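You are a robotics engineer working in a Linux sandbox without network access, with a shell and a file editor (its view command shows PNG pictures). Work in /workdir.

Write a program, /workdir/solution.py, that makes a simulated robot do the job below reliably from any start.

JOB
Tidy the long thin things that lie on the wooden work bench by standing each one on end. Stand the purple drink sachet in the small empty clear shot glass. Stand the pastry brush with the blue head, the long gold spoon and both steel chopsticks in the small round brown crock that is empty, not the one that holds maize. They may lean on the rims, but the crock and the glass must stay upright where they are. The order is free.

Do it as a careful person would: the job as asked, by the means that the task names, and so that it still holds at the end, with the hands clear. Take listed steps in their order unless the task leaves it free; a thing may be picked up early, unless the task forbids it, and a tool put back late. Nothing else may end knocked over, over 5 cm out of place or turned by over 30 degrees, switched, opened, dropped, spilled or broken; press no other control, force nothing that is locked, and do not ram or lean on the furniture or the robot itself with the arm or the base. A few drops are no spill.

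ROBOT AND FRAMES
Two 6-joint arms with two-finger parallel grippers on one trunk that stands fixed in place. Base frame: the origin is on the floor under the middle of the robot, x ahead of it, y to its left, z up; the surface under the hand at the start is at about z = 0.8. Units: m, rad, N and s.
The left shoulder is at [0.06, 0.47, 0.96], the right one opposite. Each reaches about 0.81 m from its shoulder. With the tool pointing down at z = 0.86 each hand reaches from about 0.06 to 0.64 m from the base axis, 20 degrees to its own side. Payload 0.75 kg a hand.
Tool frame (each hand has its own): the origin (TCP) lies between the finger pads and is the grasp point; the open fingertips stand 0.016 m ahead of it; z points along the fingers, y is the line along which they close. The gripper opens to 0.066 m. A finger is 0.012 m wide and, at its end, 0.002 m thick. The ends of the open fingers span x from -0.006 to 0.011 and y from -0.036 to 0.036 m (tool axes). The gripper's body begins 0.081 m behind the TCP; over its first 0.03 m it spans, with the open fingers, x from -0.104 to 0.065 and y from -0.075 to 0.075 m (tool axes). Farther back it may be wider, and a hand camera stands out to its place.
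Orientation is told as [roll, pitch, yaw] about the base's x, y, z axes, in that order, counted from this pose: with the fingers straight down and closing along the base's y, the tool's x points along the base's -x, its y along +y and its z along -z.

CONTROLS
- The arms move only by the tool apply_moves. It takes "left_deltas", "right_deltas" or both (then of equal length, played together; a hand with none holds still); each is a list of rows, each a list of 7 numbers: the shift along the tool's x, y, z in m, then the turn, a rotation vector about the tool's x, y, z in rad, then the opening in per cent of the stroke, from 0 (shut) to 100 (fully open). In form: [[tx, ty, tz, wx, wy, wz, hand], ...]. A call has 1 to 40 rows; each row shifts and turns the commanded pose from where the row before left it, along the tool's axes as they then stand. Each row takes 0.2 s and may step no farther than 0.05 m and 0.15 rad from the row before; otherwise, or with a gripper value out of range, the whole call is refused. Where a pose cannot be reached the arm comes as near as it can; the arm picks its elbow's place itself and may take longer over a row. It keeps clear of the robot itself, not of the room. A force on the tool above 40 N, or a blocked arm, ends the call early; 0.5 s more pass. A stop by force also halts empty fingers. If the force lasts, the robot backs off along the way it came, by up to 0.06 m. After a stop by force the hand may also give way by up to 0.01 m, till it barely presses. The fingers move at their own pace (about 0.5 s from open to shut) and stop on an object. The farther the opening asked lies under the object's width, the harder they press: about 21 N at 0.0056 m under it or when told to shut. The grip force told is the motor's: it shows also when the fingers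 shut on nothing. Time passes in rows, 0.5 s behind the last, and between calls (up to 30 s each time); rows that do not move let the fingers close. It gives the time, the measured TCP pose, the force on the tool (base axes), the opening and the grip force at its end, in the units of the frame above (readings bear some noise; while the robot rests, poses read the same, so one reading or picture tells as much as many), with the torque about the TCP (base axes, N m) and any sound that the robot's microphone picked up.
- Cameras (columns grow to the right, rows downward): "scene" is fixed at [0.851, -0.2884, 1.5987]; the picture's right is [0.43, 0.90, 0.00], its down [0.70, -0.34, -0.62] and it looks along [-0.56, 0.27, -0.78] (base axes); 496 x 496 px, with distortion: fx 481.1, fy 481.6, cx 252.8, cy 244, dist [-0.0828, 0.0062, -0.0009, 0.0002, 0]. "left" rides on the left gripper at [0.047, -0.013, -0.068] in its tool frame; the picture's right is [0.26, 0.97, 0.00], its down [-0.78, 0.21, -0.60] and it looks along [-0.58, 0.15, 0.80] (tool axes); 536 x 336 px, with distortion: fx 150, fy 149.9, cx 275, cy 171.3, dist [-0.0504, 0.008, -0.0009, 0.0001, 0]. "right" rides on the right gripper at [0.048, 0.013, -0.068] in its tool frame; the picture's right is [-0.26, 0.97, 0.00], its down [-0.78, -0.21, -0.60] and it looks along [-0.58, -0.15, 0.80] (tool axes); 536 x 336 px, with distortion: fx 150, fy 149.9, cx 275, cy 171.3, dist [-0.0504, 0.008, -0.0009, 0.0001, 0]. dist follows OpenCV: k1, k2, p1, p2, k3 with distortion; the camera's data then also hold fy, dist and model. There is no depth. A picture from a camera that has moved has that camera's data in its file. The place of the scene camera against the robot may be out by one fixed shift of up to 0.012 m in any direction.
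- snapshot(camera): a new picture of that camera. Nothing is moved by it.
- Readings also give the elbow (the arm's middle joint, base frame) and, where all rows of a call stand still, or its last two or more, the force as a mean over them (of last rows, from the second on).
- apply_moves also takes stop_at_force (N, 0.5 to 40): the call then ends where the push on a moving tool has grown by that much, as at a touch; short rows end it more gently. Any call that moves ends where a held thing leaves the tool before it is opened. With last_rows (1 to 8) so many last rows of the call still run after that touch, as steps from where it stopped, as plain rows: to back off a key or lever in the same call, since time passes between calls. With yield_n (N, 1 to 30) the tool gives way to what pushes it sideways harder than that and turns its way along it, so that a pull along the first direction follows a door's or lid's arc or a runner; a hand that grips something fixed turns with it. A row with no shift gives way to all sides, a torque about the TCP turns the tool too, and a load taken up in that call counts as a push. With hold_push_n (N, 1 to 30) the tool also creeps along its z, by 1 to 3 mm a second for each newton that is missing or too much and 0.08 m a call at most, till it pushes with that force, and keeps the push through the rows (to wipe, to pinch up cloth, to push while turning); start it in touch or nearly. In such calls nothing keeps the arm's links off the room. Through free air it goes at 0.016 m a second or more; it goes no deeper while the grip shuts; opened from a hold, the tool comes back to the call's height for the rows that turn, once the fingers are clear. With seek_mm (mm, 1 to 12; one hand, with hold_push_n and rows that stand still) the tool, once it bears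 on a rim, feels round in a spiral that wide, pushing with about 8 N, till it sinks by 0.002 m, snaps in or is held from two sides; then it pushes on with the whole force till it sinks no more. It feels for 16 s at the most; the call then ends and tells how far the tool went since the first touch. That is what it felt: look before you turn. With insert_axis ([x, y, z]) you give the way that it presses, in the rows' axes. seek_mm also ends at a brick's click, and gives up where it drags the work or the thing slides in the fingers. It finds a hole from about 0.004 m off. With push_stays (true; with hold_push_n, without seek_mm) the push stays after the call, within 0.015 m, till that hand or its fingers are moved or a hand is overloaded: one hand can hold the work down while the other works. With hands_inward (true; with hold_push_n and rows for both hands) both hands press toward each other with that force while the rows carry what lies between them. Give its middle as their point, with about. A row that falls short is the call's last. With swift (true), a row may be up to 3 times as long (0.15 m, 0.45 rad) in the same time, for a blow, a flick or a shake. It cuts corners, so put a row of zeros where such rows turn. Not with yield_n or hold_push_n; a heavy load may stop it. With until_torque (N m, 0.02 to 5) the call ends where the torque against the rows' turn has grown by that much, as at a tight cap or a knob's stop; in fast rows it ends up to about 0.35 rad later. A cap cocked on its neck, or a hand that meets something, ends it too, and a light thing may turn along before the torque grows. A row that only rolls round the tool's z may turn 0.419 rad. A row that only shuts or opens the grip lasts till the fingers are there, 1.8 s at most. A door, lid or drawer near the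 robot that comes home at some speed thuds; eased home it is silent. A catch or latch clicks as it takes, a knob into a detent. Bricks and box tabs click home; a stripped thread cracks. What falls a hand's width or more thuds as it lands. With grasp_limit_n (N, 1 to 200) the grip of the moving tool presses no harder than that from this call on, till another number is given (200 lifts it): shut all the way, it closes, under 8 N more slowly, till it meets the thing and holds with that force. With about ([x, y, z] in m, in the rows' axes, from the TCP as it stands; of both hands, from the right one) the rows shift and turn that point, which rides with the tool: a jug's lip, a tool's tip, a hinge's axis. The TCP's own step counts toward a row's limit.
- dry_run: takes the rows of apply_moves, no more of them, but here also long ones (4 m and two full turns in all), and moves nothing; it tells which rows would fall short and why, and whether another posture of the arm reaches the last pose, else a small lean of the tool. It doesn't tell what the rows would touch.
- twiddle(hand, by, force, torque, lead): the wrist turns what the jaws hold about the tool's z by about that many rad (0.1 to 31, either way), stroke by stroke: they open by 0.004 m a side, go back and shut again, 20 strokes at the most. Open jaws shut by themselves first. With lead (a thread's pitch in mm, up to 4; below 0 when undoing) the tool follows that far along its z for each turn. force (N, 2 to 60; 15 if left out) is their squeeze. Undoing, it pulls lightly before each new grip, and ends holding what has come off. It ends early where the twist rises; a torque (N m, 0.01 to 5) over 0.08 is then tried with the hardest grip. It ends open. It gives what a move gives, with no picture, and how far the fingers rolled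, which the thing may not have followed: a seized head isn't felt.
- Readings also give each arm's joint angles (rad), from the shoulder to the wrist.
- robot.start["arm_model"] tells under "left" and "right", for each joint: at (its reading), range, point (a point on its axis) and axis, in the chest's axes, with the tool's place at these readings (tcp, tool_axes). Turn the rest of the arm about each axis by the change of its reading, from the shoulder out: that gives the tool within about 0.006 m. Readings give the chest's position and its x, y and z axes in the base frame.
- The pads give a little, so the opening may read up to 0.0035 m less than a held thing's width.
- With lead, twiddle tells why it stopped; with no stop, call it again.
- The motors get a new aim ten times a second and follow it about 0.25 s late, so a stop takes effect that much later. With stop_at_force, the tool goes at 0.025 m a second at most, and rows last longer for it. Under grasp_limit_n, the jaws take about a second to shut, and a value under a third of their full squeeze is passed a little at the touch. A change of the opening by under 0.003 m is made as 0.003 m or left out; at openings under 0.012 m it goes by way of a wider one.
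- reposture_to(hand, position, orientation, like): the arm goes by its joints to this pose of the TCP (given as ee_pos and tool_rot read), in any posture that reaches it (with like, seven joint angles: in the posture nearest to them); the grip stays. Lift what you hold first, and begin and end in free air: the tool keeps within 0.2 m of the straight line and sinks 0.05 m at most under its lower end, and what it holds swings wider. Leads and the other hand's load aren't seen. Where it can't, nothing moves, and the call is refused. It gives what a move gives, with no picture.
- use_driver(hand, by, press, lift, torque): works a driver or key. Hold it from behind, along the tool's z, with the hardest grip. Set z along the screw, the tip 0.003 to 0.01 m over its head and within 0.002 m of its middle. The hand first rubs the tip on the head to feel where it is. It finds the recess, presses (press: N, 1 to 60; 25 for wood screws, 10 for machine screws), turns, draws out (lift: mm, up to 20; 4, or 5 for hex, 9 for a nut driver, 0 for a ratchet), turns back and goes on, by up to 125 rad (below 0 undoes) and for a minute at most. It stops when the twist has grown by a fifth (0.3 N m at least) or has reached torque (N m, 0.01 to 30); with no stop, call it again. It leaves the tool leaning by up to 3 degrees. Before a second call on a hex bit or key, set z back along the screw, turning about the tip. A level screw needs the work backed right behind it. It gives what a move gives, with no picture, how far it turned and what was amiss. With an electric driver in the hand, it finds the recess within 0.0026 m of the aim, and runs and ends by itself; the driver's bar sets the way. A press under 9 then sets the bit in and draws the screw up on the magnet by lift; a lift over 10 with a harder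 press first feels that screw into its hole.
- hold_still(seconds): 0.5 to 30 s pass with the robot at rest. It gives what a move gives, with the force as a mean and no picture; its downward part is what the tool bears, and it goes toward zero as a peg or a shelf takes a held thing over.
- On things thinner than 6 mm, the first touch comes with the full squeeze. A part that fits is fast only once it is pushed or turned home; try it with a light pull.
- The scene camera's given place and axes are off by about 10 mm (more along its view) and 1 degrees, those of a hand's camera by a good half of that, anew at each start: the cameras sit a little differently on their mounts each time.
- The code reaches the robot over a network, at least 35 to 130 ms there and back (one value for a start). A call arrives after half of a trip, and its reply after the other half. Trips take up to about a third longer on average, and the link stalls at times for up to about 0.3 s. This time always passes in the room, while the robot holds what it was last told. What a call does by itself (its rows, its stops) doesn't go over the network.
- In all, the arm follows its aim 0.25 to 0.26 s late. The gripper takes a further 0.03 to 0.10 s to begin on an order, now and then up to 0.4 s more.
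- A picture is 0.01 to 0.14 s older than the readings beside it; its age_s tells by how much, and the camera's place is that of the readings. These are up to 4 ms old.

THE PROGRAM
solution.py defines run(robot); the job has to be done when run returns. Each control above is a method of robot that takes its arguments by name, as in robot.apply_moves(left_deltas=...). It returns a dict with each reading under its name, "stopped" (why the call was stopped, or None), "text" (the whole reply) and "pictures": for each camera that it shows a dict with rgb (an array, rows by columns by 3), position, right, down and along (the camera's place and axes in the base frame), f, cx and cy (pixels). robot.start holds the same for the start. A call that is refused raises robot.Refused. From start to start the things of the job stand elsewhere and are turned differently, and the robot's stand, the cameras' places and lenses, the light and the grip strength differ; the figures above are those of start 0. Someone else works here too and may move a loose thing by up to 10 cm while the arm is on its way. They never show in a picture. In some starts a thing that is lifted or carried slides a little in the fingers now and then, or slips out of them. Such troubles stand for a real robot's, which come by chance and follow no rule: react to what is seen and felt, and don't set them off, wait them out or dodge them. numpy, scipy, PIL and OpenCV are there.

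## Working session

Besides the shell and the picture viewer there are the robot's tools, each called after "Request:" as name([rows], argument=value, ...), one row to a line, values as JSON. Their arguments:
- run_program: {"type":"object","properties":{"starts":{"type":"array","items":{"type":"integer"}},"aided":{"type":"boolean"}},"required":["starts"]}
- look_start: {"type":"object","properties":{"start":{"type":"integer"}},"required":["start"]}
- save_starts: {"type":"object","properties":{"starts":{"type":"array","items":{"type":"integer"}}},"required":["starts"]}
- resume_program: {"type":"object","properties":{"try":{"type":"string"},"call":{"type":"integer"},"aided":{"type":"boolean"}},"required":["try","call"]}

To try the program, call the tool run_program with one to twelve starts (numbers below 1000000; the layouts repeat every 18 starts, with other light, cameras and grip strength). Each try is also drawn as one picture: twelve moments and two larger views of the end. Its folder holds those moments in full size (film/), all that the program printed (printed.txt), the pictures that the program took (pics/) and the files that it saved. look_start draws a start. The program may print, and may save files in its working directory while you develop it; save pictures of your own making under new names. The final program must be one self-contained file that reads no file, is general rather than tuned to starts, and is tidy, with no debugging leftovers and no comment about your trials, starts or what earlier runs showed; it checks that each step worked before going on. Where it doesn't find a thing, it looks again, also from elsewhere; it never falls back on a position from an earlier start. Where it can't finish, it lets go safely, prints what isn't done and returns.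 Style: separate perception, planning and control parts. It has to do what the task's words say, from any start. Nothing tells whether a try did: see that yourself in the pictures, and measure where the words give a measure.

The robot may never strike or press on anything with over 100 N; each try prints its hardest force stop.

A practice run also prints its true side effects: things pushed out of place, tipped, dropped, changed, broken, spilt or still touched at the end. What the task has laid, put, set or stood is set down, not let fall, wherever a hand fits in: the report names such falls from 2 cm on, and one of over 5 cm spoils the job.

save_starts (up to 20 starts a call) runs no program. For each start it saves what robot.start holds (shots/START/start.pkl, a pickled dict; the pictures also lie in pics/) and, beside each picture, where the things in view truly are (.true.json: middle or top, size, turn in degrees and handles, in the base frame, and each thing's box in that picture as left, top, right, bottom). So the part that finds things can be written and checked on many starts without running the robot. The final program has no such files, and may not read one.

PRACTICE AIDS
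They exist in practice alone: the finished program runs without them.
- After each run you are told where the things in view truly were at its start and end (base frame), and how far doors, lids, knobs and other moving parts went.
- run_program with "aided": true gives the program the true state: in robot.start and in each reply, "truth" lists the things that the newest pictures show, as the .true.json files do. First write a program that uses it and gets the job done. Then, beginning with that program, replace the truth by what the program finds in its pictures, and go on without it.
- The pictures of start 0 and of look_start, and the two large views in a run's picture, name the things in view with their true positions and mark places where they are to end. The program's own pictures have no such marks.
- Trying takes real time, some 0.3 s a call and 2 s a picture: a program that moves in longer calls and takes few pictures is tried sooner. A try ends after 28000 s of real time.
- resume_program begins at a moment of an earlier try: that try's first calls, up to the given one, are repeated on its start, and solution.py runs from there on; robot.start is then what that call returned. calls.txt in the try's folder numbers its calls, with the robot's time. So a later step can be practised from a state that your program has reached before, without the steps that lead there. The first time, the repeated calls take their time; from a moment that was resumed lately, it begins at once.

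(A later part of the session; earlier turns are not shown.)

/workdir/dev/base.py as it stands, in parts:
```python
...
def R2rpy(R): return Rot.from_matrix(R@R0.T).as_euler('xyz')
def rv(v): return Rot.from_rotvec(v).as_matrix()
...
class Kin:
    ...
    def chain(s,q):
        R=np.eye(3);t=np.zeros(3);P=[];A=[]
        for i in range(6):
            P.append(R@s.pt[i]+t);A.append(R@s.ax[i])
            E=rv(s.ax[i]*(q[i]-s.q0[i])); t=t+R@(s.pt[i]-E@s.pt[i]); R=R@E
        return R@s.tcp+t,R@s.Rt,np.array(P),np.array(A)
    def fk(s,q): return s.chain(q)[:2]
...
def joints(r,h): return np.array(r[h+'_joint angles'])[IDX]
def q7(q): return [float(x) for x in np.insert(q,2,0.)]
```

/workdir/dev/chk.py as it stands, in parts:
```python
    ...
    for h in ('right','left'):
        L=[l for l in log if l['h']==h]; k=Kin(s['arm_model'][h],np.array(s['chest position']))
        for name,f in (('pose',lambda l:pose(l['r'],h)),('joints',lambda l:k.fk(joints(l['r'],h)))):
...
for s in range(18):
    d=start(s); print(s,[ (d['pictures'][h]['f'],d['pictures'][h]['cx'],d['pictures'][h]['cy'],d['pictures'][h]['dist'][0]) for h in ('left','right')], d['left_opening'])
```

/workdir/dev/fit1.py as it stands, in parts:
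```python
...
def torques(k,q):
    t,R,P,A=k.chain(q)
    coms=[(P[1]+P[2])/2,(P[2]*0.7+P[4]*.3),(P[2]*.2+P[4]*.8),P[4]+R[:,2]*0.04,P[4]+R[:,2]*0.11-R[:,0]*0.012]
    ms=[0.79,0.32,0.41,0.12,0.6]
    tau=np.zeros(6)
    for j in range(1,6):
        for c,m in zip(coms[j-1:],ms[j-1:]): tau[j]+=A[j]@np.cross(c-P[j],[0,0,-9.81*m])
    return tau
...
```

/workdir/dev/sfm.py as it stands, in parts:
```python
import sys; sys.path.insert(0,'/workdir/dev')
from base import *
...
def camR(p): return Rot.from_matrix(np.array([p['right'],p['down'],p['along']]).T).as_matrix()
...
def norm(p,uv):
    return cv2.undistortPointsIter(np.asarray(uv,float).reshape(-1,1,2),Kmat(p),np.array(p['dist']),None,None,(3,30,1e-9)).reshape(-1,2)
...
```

```bash
cd /workdir; cat > solution.py <<'E'
import sys; sys.path.insert(0,'/workdir/dev')
from base import *
def run(robot):
    r=robot.start; log=[]
    rng=np.random.default_rng(2)
    K={h:Kin(r['arm_model'][h],np.array(r['chest position'])) for h in ('left','right')}
    def park(h):
        s=1 if h=='left' else -1
        return robot.reposture_to(hand=h,position=[0.3,0.5*s,1.12],orientation=[0,0,0])
    for h in ('right','left'):
        o='left' if h=='right' else 'right'; s=1 if h=='left' else -1
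        r=park(o)
        k=K[h]
        n=0
        while n<36:
            q=np.array([rng.uniform(0,1.1),rng.uniform(-.7,.7),rng.uniform(.5,2.2),rng.uniform(-2.6,2.6) if n%3 else rng.uniform(-.6,.6),rng.uniform(.3,1.8),rng.uniform(-2.8,2.8)])
            p,R=k.fk(q)
            low=min(p[2],(p+R@[-.12,0,-.1])[2],(p+R@[0,.08,-.1])[2],(p+R@[0,-.08,-.1])[2])
            if not(.28<p[0]<.55 and -.05<s*p[1]<.45 and (0.93 if p[0]<.45 else 1.02)<low and p[2]<1.2 and R[2,2]<0.05): continue
            if (R@[-.58,0,.8])[2]>0.1: continue
            try: r=robot.reposture_to(hand=h,position=p.tolist(),orientation=R2rpy(R).tolist(),like=q7(q))
            except robot.Refused as e: print('refused',e); continue
            r=robot.hold_still(seconds=0.5)
            sn=robot.snapshot(camera=h); n+=1
            log.append(dict(h=h,r={a:b for a,b in r.items() if a not in('truth','pictures')},cmd=(p,R,q),pic=sn['pictures'][h],truth=sn.get('truth')))
    pickle.dump((dict(robot.start),log),open('log.pkl','wb'))
E
```

```text
(no output)
```

Request:
run_program(starts=[0,6], aided=true)

```text
start 0: the program ran to its end; ended at 255 s after 218 calls; force stops 0; side effects: none; picture: runs/005_start0/film.png
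truly, at the start (base frame, m): drink sachet middle [0.514, -0.194, 0.804], turned 4.0 degrees; pastry brush middle [0.376, -0.348, 0.806], turned -54.0 degrees; long spoon middle [0.434, 0.209, 0.802], turned 5.0 degrees; steel chopstick middle [0.456, -0.228, 0.802], turned 3.0 degrees; steel chopstick middle [0.402, 0.147, 0.802], turned -8.0 degrees; small crock middle [0.415, -0.089, 0.851], turned -8.0 degrees; small glass middle [0.531, -0.099, 0.828], turned -3.0 degrees; garlic clove middle [0.604, -0.375, 0.81], turned 90.0 degrees; stone mortar middle [0.665, -0.22, 0.843], turned 90.0 degrees; side dish plate middle [0.62, -0.375, 0.81], turned 90.0 degrees; garlic clove middle [0.628, -0.375, 0.81], turned 90.0 degrees; wooden pestle middle [0.715, -0.335, 0.895], turned 90.0 degrees; tea cup middle [0.675, -0.08, 0.833], turned 90.0 degrees; rice wine bowl middle [0.63, 0.142, 0.823], turned 90.0 degrees; steel cup middle [0.655, 0.01, 0.839], turned 90.0 degrees
truly, at the end (base frame, m): drink sachet middle [0.514, -0.194, 0.804], turned 4.0 degrees; shot top [0.53, -0.099, 0.808], turned -3.0 degrees; pastry brush middle [0.376, -0.348, 0.806], turned -54.0 degrees; crock top [0.415, -0.089, 0.805], turned -8.0 degrees; long spoon middle [0.434, 0.209, 0.802], turned 5.0 degrees; steel chopstick middle [0.456, -0.228, 0.802], turned 3.0 degrees; steel chopstick middle [0.402, 0.147, 0.802], turned -8.0 degrees; soybean measuring cup middle [0.635, 0.27, 0.85], turned -90.0 degrees; rice wine bowl middle [0.63, 0.142, 0.823], turned 90.0 degrees; steel noodle bowl middle [0.73, 0.49, 0.856], turned 90.0 degrees; fresh tofu block middle [0.763, 0.225, 0.828]; garlic clove middle [0.604, -0.375, 0.81], turned 90.0 degrees
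truly, parts that move: hand vacuum power button slides from 0 (shut) to 2 (open) mm: -0 at the start, -0 to -0 on the way, -0 at the end

start 6: the program ran to its end; ended at 262 s after 218 calls; force stops 0; side effects: none; picture: runs/005_start6/film.png
truly, at the start (base frame, m): drink sachet middle [0.495, -0.23, 0.804], turned -170.0 degrees; shot top [0.572, -0.056, 0.808], turned -12.0 degrees; pastry brush middle [0.409, -0.451, 0.806], turned 10.0 degrees; long spoon middle [0.317, 0.304, 0.802], turned -88.0 degrees; steel chopstick middle [0.45, -0.28, 0.802], turned -180.0 degrees; steel chopstick middle [0.478, 0.13, 0.802], turned -129.0 degrees; small crock middle [0.412, -0.071, 0.851], turned -42.0 degrees; small glass middle [0.573, -0.056, 0.828], turned -12.0 degrees; rice wine bowl middle [0.63, 0.092, 0.823], turned 90.0 degrees; steel cup middle [0.655, -0.04, 0.839], turned 90.0 degrees; soybean measuring cup middle [0.635, 0.22, 0.85], turned -90.0 degrees
truly, at the end (base frame, m): drink sachet middle [0.495, -0.23, 0.804], turned -170.0 degrees; shot top [0.572, -0.056, 0.808], turned -12.0 degrees; pastry brush middle [0.409, -0.451, 0.806], turned 10.0 degrees; crock top [0.412, -0.071, 0.805], turned -42.0 degrees; long spoon middle [0.317, 0.304, 0.802], turned -88.0 degrees; steel chopstick middle [0.45, -0.28, 0.802], turned -180.0 degrees; steel chopstick middle [0.478, 0.13, 0.802], turned -129.0 degrees; soybean measuring cup middle [0.635, 0.22, 0.85], turned -90.0 degrees; steel noodle bowl middle [0.73, 0.44, 0.856], turned 90.0 degrees; rice wine bowl middle [0.63, 0.092, 0.823], turned 90.0 degrees; garlic clove middle [0.604, -0.425, 0.81], turned 90.0 degrees; fresh tofu block middle [0.763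, 0.175, 0.828]; side dish plate middle [0.62, -0.425, 0.81], turned 90.0 degrees; garlic clove middle [0.628, -0.425, 0.81], turned 90.0 degrees
truly, parts that move: hand vacuum power button slides from 0 (shut) to 2 (open) mm: -0 at the start, -0 to -0 on the way, -0 at the end
```

```bash
cd /workdir; python3 dev/sfm.py 005_start0; python3 dev/sfm.py 005_start6; cat > dev/fit4.py <<'E'
from fit1 import *
def load(run,h):
    s,log=pickle.load(open(f'runs/{run}/log.pkl','rb')); MM=pickle.load(open(f'runs/{run}/matches.pkl','rb'))
    L=[l for l in log if l['h']==h]; M=MM[h]; k=Kin(s['arm_model'][h],np.array(s['chest position']))
    Q=np.array([joints(l['r'],h) for l in L]); N=len(L)
    C0=np.array([l['pic']['position'] for l in L]); R00=np.array([camR(l['pic']) for l in L])
    CH=[k.chain(q) for q in Q]; TAU=np.array([torques(k,q) for q in Q])
    PT=np.array([c[2] for c in CH]);AX=np.array([c[3] for c in CH])
    I=np.concatenate([[i]*len(a) for (i,j),(a,b) in M.items()]);J=np.concatenate([[j]*len(a) for (i,j),(a,b) in M.items()])
    A=np.concatenate([a for a,b in M.values()]);B=np.concatenate([b for a,b in M.values()])
    return Q,N,C0,R00,TAU,PT,AX,I,J,A,B
def run_fit(D,name,comp,lash,intr,free,x=None,sel=None):
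    Q,N,C0,R00,TAU,PT,AX,I,J,A,B=D
    if sel is not None: I,J,A,B=I[sel],J[sel],A[sel],B[sel]
    def poses(x):
        dq=x[:6]+x[18:24]*TAU+x[24:30]*np.tanh(TAU/np.array([1,1,1,.02,.02,.005]))+(x[30:].reshape(N,6) if free else 0)
        c=C0+R00@x[6:9]; R=R00@rv(x[9:12])
        for j in range(5,-1,-1):
            E=rv(AX[:,j]*dq[:,j:j+1]); c=PT[:,j]+np.einsum('nij,nj->ni',E,c-PT[:,j]); R=E@R
        return c,R
    def fix(A,y):
        n=A[:,:2]/A[:,2:]; r2=(n**2).sum(1)[:,None]
        n=n*(1+y[:2]+y[4]*r2+y[5]*r2*r2)+y[2:4]
        d=np.c_[n,np.ones(len(n))]; return d/np.linalg.norm(d,axis=1)[:,None]
    def res(x):
        c,R=poses(x)
        a=np.einsum('nij,nj->ni',R[I],fix(A,x[12:18]));b=np.einsum('nij,nj->ni',R[J],fix(B,x[12:18]));t=c[J]-c[I]
        na=np.cross(t,a);nb=np.cross(t,b)
        return (na*b).sum(1)/np.sqrt((na**2).sum(1)+(nb**2).sum(1))*150
    sig=np.r_[[.01,.01,.01,.03,.03,.03],[.004]*3,[.008]*3,np.array([1,1,1,1,.3,.1])*intr+1e-7,comp*np.array([0,.002,.003,.03,.03,.1])+1e-7,lash*np.array([0,0,0,.01,.01,.01])+1e-7]
    if free: sig=np.r_[sig,free*np.tile([.003,.003,.003,.01,.01,.01],N)]
    sched=(4,3,2,2,1,1,.7,.5,.5,.5) if x is None else (1,1,.7,.5,.5,.5,.5,.5)
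    x=np.zeros(len(sig)) if x is None else np.r_[x[:30],np.zeros(len(sig)-30)]
    for sc in sched:
        r=res(x); w=1/(1+(r/sc)**2)**2
        Jm=np.array([(res(x+1e-6*e)-r)/1e-6 for e in np.eye(len(x))]).T
        H=Jm.T@(Jm*w[:,None])*5+np.diag(1/sig**2); x=x-np.linalg.solve(H,Jm.T@(w*r)*5+x/sig**2)
    r=res(x); print(name,'hist',np.histogram(np.abs(r),[0,.1,.2,.3,.5,1,2,4,100])[0],'off',np.degrees(x[:6]),x[6:9]*1000,np.degrees(x[9:12]),'\n     intr',x[12:18]*100,'comp',np.degrees(x[19:24]),'lash',np.degrees(x[27:30]))
    return x,r
if __name__=='__main__':
    for run in sys.argv[1:]:
        for h in ('right','left'):
            D=load(run,h); print(run,h)
            x,r=run_fit(D,'all',1,1,.02,0); sel=np.abs(r)<3
            for a in [(0,0,0,0),(0,0,.02,0),(1,0,.02,0),(0,1,.02,0),(1,1,.02,0),(1,1,.02,.5)]: y,r=run_fit(D,a,*a,x=x,sel=sel)
            print('free std',np.degrees(y[30:].reshape(-1,6).std(0)))
E
time python3 dev/fit4.py 005_start0 005_start6
```

```text
right [1538, 1618, 2061, 1214, 2159, 1974, 1825, 1252, 1845, 2221, 2100, 1982, 2288, 1970, 2121, 1348, 1550, 1855, 1440, 2597, 2471, 2491, 2396, 2337, 2222, 1942, 2029, 2048, 2299, 1181, 2121, 2418, 1767, 2944, 945, 2394] 614 47248
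left [746, 1257, 1012, 1018, 1329, 954, 1195, 955, 1026, 739, 976, 1147, 762, 1235, 786, 742, 1432, 1160, 1195, 1309, 757, 553, 1201, 1292, 1095, 1179, 1251, 747, 1091, 897, 1214, 813, 692, 672, 1274, 937] 550 25842
right [2472, 2482, 3209, 1755, 3001, 2721, 2752, 2014, 2518, 2941, 2775, 2660, 3096, 2704, 2628, 2187, 2933, 2810, 2344, 3628, 3358, 3590, 2961, 3330, 2892, 2610, 2867, 2864, 3385, 1937, 3225, 3103, 2154, 4051, 1841, 3239] 621 64687
left [1503, 2625, 2185, 1904, 2400, 2033, 2323, 2090, 1788, 1410, 2244, 2343, 1562, 2494, 1769, 1952, 2566, 2249, 2190, 2298, 1549, 1280, 1793, 2553, 2084, 2263, 2279, 1541, 2188, 1575, 2332, 1519, 1242, 1311, 2564, 1526] 604 47195
005_start0 right
all hist [ 6372  4753  3523  4367  4848  3629  3767 15989] off [ 0.   -0.33  0.49  1.8  -1.23 -0.64] [ 0.4  -0.36  4.77] [ 0.4  -0.24 -0.3 ] 
     intr [-0.93 -0.96  0.6   0.04 -0.02 -0.03] comp [ 0.01 -0.03 -0.12 -0.27 -0.28] lash [ 0.    0.02 -0.  ]
(0, 0, 0, 0) hist [7306 5432 3466 3953 3853 3070 2017  451] off [-0.   -0.26  0.36  1.81 -1.31 -0.84] [ 2.71 -0.81 12.99] [ 0.45 -0.22 -0.15] 
     intr [-0. -0.  0.  0. -0.  0.] comp [-0. -0. -0. -0.  0.] lash [-0. -0. -0.]
(0, 0, 0.02, 0) hist [7488 5215 3310 3939 4125 3220 2050  201] off [ 0.   -0.2   0.33  1.8  -1.31 -0.72] [ 1.41 -1.19  9.95] [ 0.51 -0.27 -0.24] 
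     intr [-0.46 -0.48  0.43  0.21 -0.03 -0.02] comp [ 0. -0.  0. -0. -0.] lash [ 0. -0. -0.]
(1, 0, 0.02, 0) hist [7450 5233 3340 3941 4115 3239 2056  174] off [-0.   -0.22  0.43  1.81 -1.27 -0.77] [ 1.32 -0.99  9.46] [ 0.48 -0.3  -0.2 ] 
     intr [-0.43 -0.46  0.46  0.2   0.01 -0.02] comp [-0.   -0.03 -0.06 -0.11 -0.27] lash [ 0.  0. -0.]
(0, 1, 0.02, 0) hist [7470 5253 3334 3901 4129 3216 2054  191] off [ 0.   -0.19  0.34  1.81 -1.31 -0.78] [ 1.44 -1.21  9.88] [ 0.51 -0.31 -0.19] 
     intr [-0.47 -0.5   0.44  0.22 -0.02 -0.02] comp [ 0. -0.  0. -0.  0.] lash [ 0.01 -0.01 -0.01]
(1, 1, 0.02, 0) hist [7448 5255 3324 3930 4131 3225 2062  173] off [-0.   -0.23  0.37  1.81 -1.26 -0.78] [ 1.33 -0.99  9.47] [ 0.48 -0.31 -0.19] 
     intr [-0.43 -0.46  0.47  0.2   0.01 -0.02] comp [ 0.   -0.02 -0.06 -0.17 -0.03] lash [ 0.01  0.02 -0.01]
(1, 1, 0.02, 0.5) hist [7713 5182 3310 3811 4127 3265 2036  104] off [ 0.   -0.18  0.33  1.77 -1.14 -0.65] [ 1.07 -1.08  8.18] [ 0.42 -0.25 -0.25] 
     intr [-0.61 -0.61  0.52  0.17  0.1  -0.03] comp [ 0.01 -0.01  0.01 -0.3  -1.57] lash [-0.01  0.04  0.02]
free std [0.08 0.06 0.05 0.08 0.11 0.09]
005_start0 left
all hist [4026 2872 2188 2778 2927 2050 1825 7176] off [ 0.    0.1  -0.16  1.27 -0.88 -1.2 ] [-2.04 -3.42  6.17] [-0.05  0.14  0.22] 
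     intr [-0.8  -0.76 -0.   -0.05 -0.12 -0.  ] comp [-0.01 -0.04 -0.07 -0.03 -0.87] lash [-0.02 -0.03  0.  ]
(0, 0, 0, 0) hist [4188 3220 2238 2658 2671 1764 1017  130] off [-0.   -0.09 -0.2   1.28 -0.89 -1.04] [-2.61 -4.32 12.31] [-0.05  0.1   0.36] 
     intr [-0. -0.  0.  0. -0. -0.] comp [-0. -0. -0. -0. -0.] lash [-0. -0. -0.]
(0, 0, 0.02, 0) hist [4449 3084 2132 2626 2692 1818 1010   75] off [-0.   -0.13 -0.14  1.28 -0.9  -1.2 ] [-2.8  -4.11 10.35] [0.02 0.12 0.21] 
     intr [-0.32 -0.31  0.16  0.14 -0.05 -0.  ] comp [-0. -0.  0. -0. -0.] lash [ 0. -0. -0.]
(1, 0, 0.02, 0) hist [4481 3055 2149 2590 2721 1811 1005   74] off [-0.    0.07 -0.23  1.27 -0.89 -1.21] [-2.8  -4.32 10.26] [0.02 0.13 0.22] 
     intr [-0.35 -0.34  0.15  0.16 -0.03 -0.  ] comp [-0.01 -0.01 -0.   -0.01 -0.38] lash [-0. -0. -0.]
(0, 1, 0.02, 0) hist [4426 3117 2116 2613 2710 1817 1014   73] off [ 0.   -0.12 -0.14  1.28 -0.9  -1.2 ] [-2.76 -4.07 10.23] [0.02 0.11 0.22] 
     intr [-0.34 -0.31  0.16  0.14 -0.04 -0.01] comp [-0. -0.  0.  0. -0.] lash [-0.01 -0.01 -0.02]
(1, 1, 0.02, 0) hist [4474 3050 2161 2595 2702 1820 1010   74] off [-0.    0.09 -0.23  1.27 -0.9  -1.22] [-2.78 -4.33 10.21] [0.02 0.13 0.21] 
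     intr [-0.37 -0.37  0.14  0.16 -0.03 -0.01] comp [-0.01 -0.02  0.01  0.04 -0.33] lash [-0.01 -0.02 -0.01]
(1, 1, 0.02, 0.5) hist [4473 3125 2180 2571 2663 1840  994   40] off [-0.   -0.01 -0.11  1.36 -0.87 -1.08] [-2.72 -4.1   8.66] [0.   0.13 0.24] 
     intr [-0.56 -0.57  0.13  0.13  0.02 -0.02] comp [ 0.   -0.04 -0.1  -0.03 -1.06] lash [-0.01  0.02  0.04]
free std [0.05 0.04 0.04 0.07 0.08 0.08]
005_start6 right
all hist [10219  7844  5177  5704  5528  4212  4800 21203] off [-0.   -0.63 -0.21  2.62  1.94 -0.31] [-2.88  1.57  0.41] [0.07 0.06 0.43] 
     intr [-0.48 -0.43  0.1   0.08 -0.01 -0.01] comp [ 0.03 -0.07  0.18  0.07  0.43] lash [-0.04  0.02 -0.  ]
(0, 0, 0, 0) hist [9943 7765 5266 5889 5625 4163 2678   49] off [ 0.   -0.4  -0.66  2.64  1.96 -0.61] [-3.08  0.82  2.48] [-0.01 -0.05  0.69] 
     intr [ 0. -0.  0.  0.  0.  0.] comp [ 0. -0. -0.  0.  0.] lash [-0.  0.  0.]
(0, 0, 0.02, 0) hist [10717  7820  5048  5515  5423  4157  2647    51] off [ 0.   -0.39 -0.67  2.64  1.97 -0.57] [-3.49  0.21  1.89] [ 0.08 -0.1   0.65] 
     intr [-0.21 -0.24  0.23  0.31  0.1  -0.02] comp [ 0. -0.  0.  0.  0.] lash [-0.  0.  0.]
(1, 0, 0.02, 0) hist [10870  7976  5033  5349  5305  4145  2653    47] off [ 0.   -0.72 -0.1   2.63  1.93 -0.34] [-3.63  0.53  1.88] [0.09 0.03 0.46] 
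     intr [-0.24 -0.25  0.23  0.28  0.02 -0.  ] comp [ 0.02 -0.08  0.08  0.14  0.22] lash [-0.  0. -0.]
(0, 1, 0.02, 0) hist [10692  7847  5052  5522  5405  4149  2659    52] off [ 0.   -0.39 -0.68  2.63  1.97 -0.57] [-3.46  0.22  1.95] [ 0.08 -0.1   0.65] 
     intr [-0.2  -0.23  0.23  0.3   0.09 -0.02] comp [ 0. -0.  0. -0.  0.] lash [-0.    0.01  0.  ]
(1, 1, 0.02, 0) hist [10979  7984  4929  5347  5306  4145  2641    47] off [ 0.   -0.7  -0.24  2.63  1.94 -0.38] [-3.6   0.54  1.88] [0.09 0.01 0.5 ] 
     intr [-0.25 -0.25  0.24  0.26  0.    0.  ] comp [ 0.03 -0.04  0.17  0.04  0.36] lash [-0.02  0.03 -0.  ]
(1, 1, 0.02, 0.5) hist [12276  7804  4508  4938  5018  4173  2644    17] off [ 0.   -0.7  -0.33  2.63  1.96  0.03] [-3.7   1.13  1.3 ] [0.06 0.22 0.23] 
     intr [-0.21 -0.17  0.23  0.16 -0.03  0.01] comp [ 0.02 -0.02 -0.03 -0.19 -0.37] lash [-0.01  0.05  0.04]
free std [0.05 0.04 0.04 0.04 0.07 0.07]
005_start6 left
all hist [ 6981  5702  4137  4830  4752  3198  3267 14328] off [ 0.    0.17 -0.24 -0.77  1.55  0.05] [4.88 2.8  2.65] [-0.14 -0.2  -0.11] 
     intr [-0.63 -0.59  0.45  0.16  0.01 -0.01] comp [-0.01  0.02 -0.05 -0.   -0.55] lash [-0.02 -0.01  0.02]
(0, 0, 0, 0) hist [7996 6268 3963 4340 4041 2775 1788  218] off [ 0.   -0.12  0.03 -0.75  1.53 -0.17] [6.6  3.2  6.72] [-0.18  0.05 -0.3 ] 
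     intr [-0. -0.  0.  0. -0. -0.] comp [ 0. -0. -0.  0. -0.] lash [-0.  0.  0.]
(0, 0, 0.02, 0) hist [8704 6208 3833 4008 3863 2829 1781  163] off [-0.   -0.14  0.07 -0.75  1.53  0.01] [6.51 3.11 6.02] [-0.07 -0.19 -0.16] 
     intr [-0.17 -0.2   0.29  0.26  0.03 -0.01] comp [-0.  0. -0.  0. -0.] lash [-0.  0. -0.]
(1, 0, 0.02, 0) hist [8706 6214 3795 4042 3861 2826 1783  162] off [ 0.   -0.08 -0.04 -0.76  1.53 -0.06] [6.45 3.03 6.03] [-0.07 -0.15 -0.21] 
     intr [-0.19 -0.21  0.29  0.27  0.02 -0.01] comp [-0.    0.02 -0.    0.01 -0.14] lash [-0. -0.  0.]
(0, 1, 0.02, 0) hist [8685 6239 3810 4032 3844 2831 1785  163] off [-0.   -0.13  0.05 -0.76  1.53  0.01] [6.52 3.13 5.97] [-0.07 -0.19 -0.15] 
     intr [-0.18 -0.21  0.29  0.25  0.03 -0.01] comp [-0.  0.  0.  0. -0.] lash [-0.01  0.   -0.  ]
(1, 1, 0.02, 0) hist [8709 6219 3794 4042 3850 2831 1784  160] off [-0.   -0.08 -0.05 -0.76  1.53 -0.05] [6.46 3.03 6.  ] [-0.07 -0.15 -0.2 ] 
     intr [-0.19 -0.22  0.29  0.26  0.02 -0.01] comp [-0.    0.02  0.01  0.01 -0.29] lash [-0.01 -0.    0.01]
(1, 1, 0.02, 0.5) hist [9150 6024 3767 3891 3814 2862 1755  126] off [-0.   -0.08 -0.13 -0.76  1.55 -0.1 ] [6.33 3.19 5.17] [-0.1  -0.15 -0.19] 
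     intr [-0.27 -0.28  0.33  0.25  0.    0.  ] comp [-0.    0.05 -0.06 -0.07  0.62] lash [-0.02 -0.01 -0.01]
free std [0.03 0.03 0.03 0.04 0.05 0.04]
real	2m9.542s
user	2m27.261s
sys	0m1.884s
```

```bash
cd /workdir; python3 - <<'E'
import sys; sys.path.insert(0,'dev')
from sfm import *
ims=[]
for run in ['005_start0','005_start6']:
    s,log=pickle.load(open(f'runs/{run}/log.pkl','rb'))
    row=[]
    for h in ('right','left'):
        g=np.array([l['pic']['rgb'] for l in log if l['h']==h])
        m=np.percentile(g,85,axis=0).astype(np.uint8)
        m=(255*(m/255.)**0.6).astype(np.uint8)
        row.append(cv2.resize(m[110:210,190:360],None,fx=4.7,fy=4.7,interpolation=cv2.INTER_CUBIC))
    ims.append(np.hstack(row))
cv2.imwrite('pics/a.png',np.vstack(ims)[...,::-1])
E
```

```text
(no output)
```

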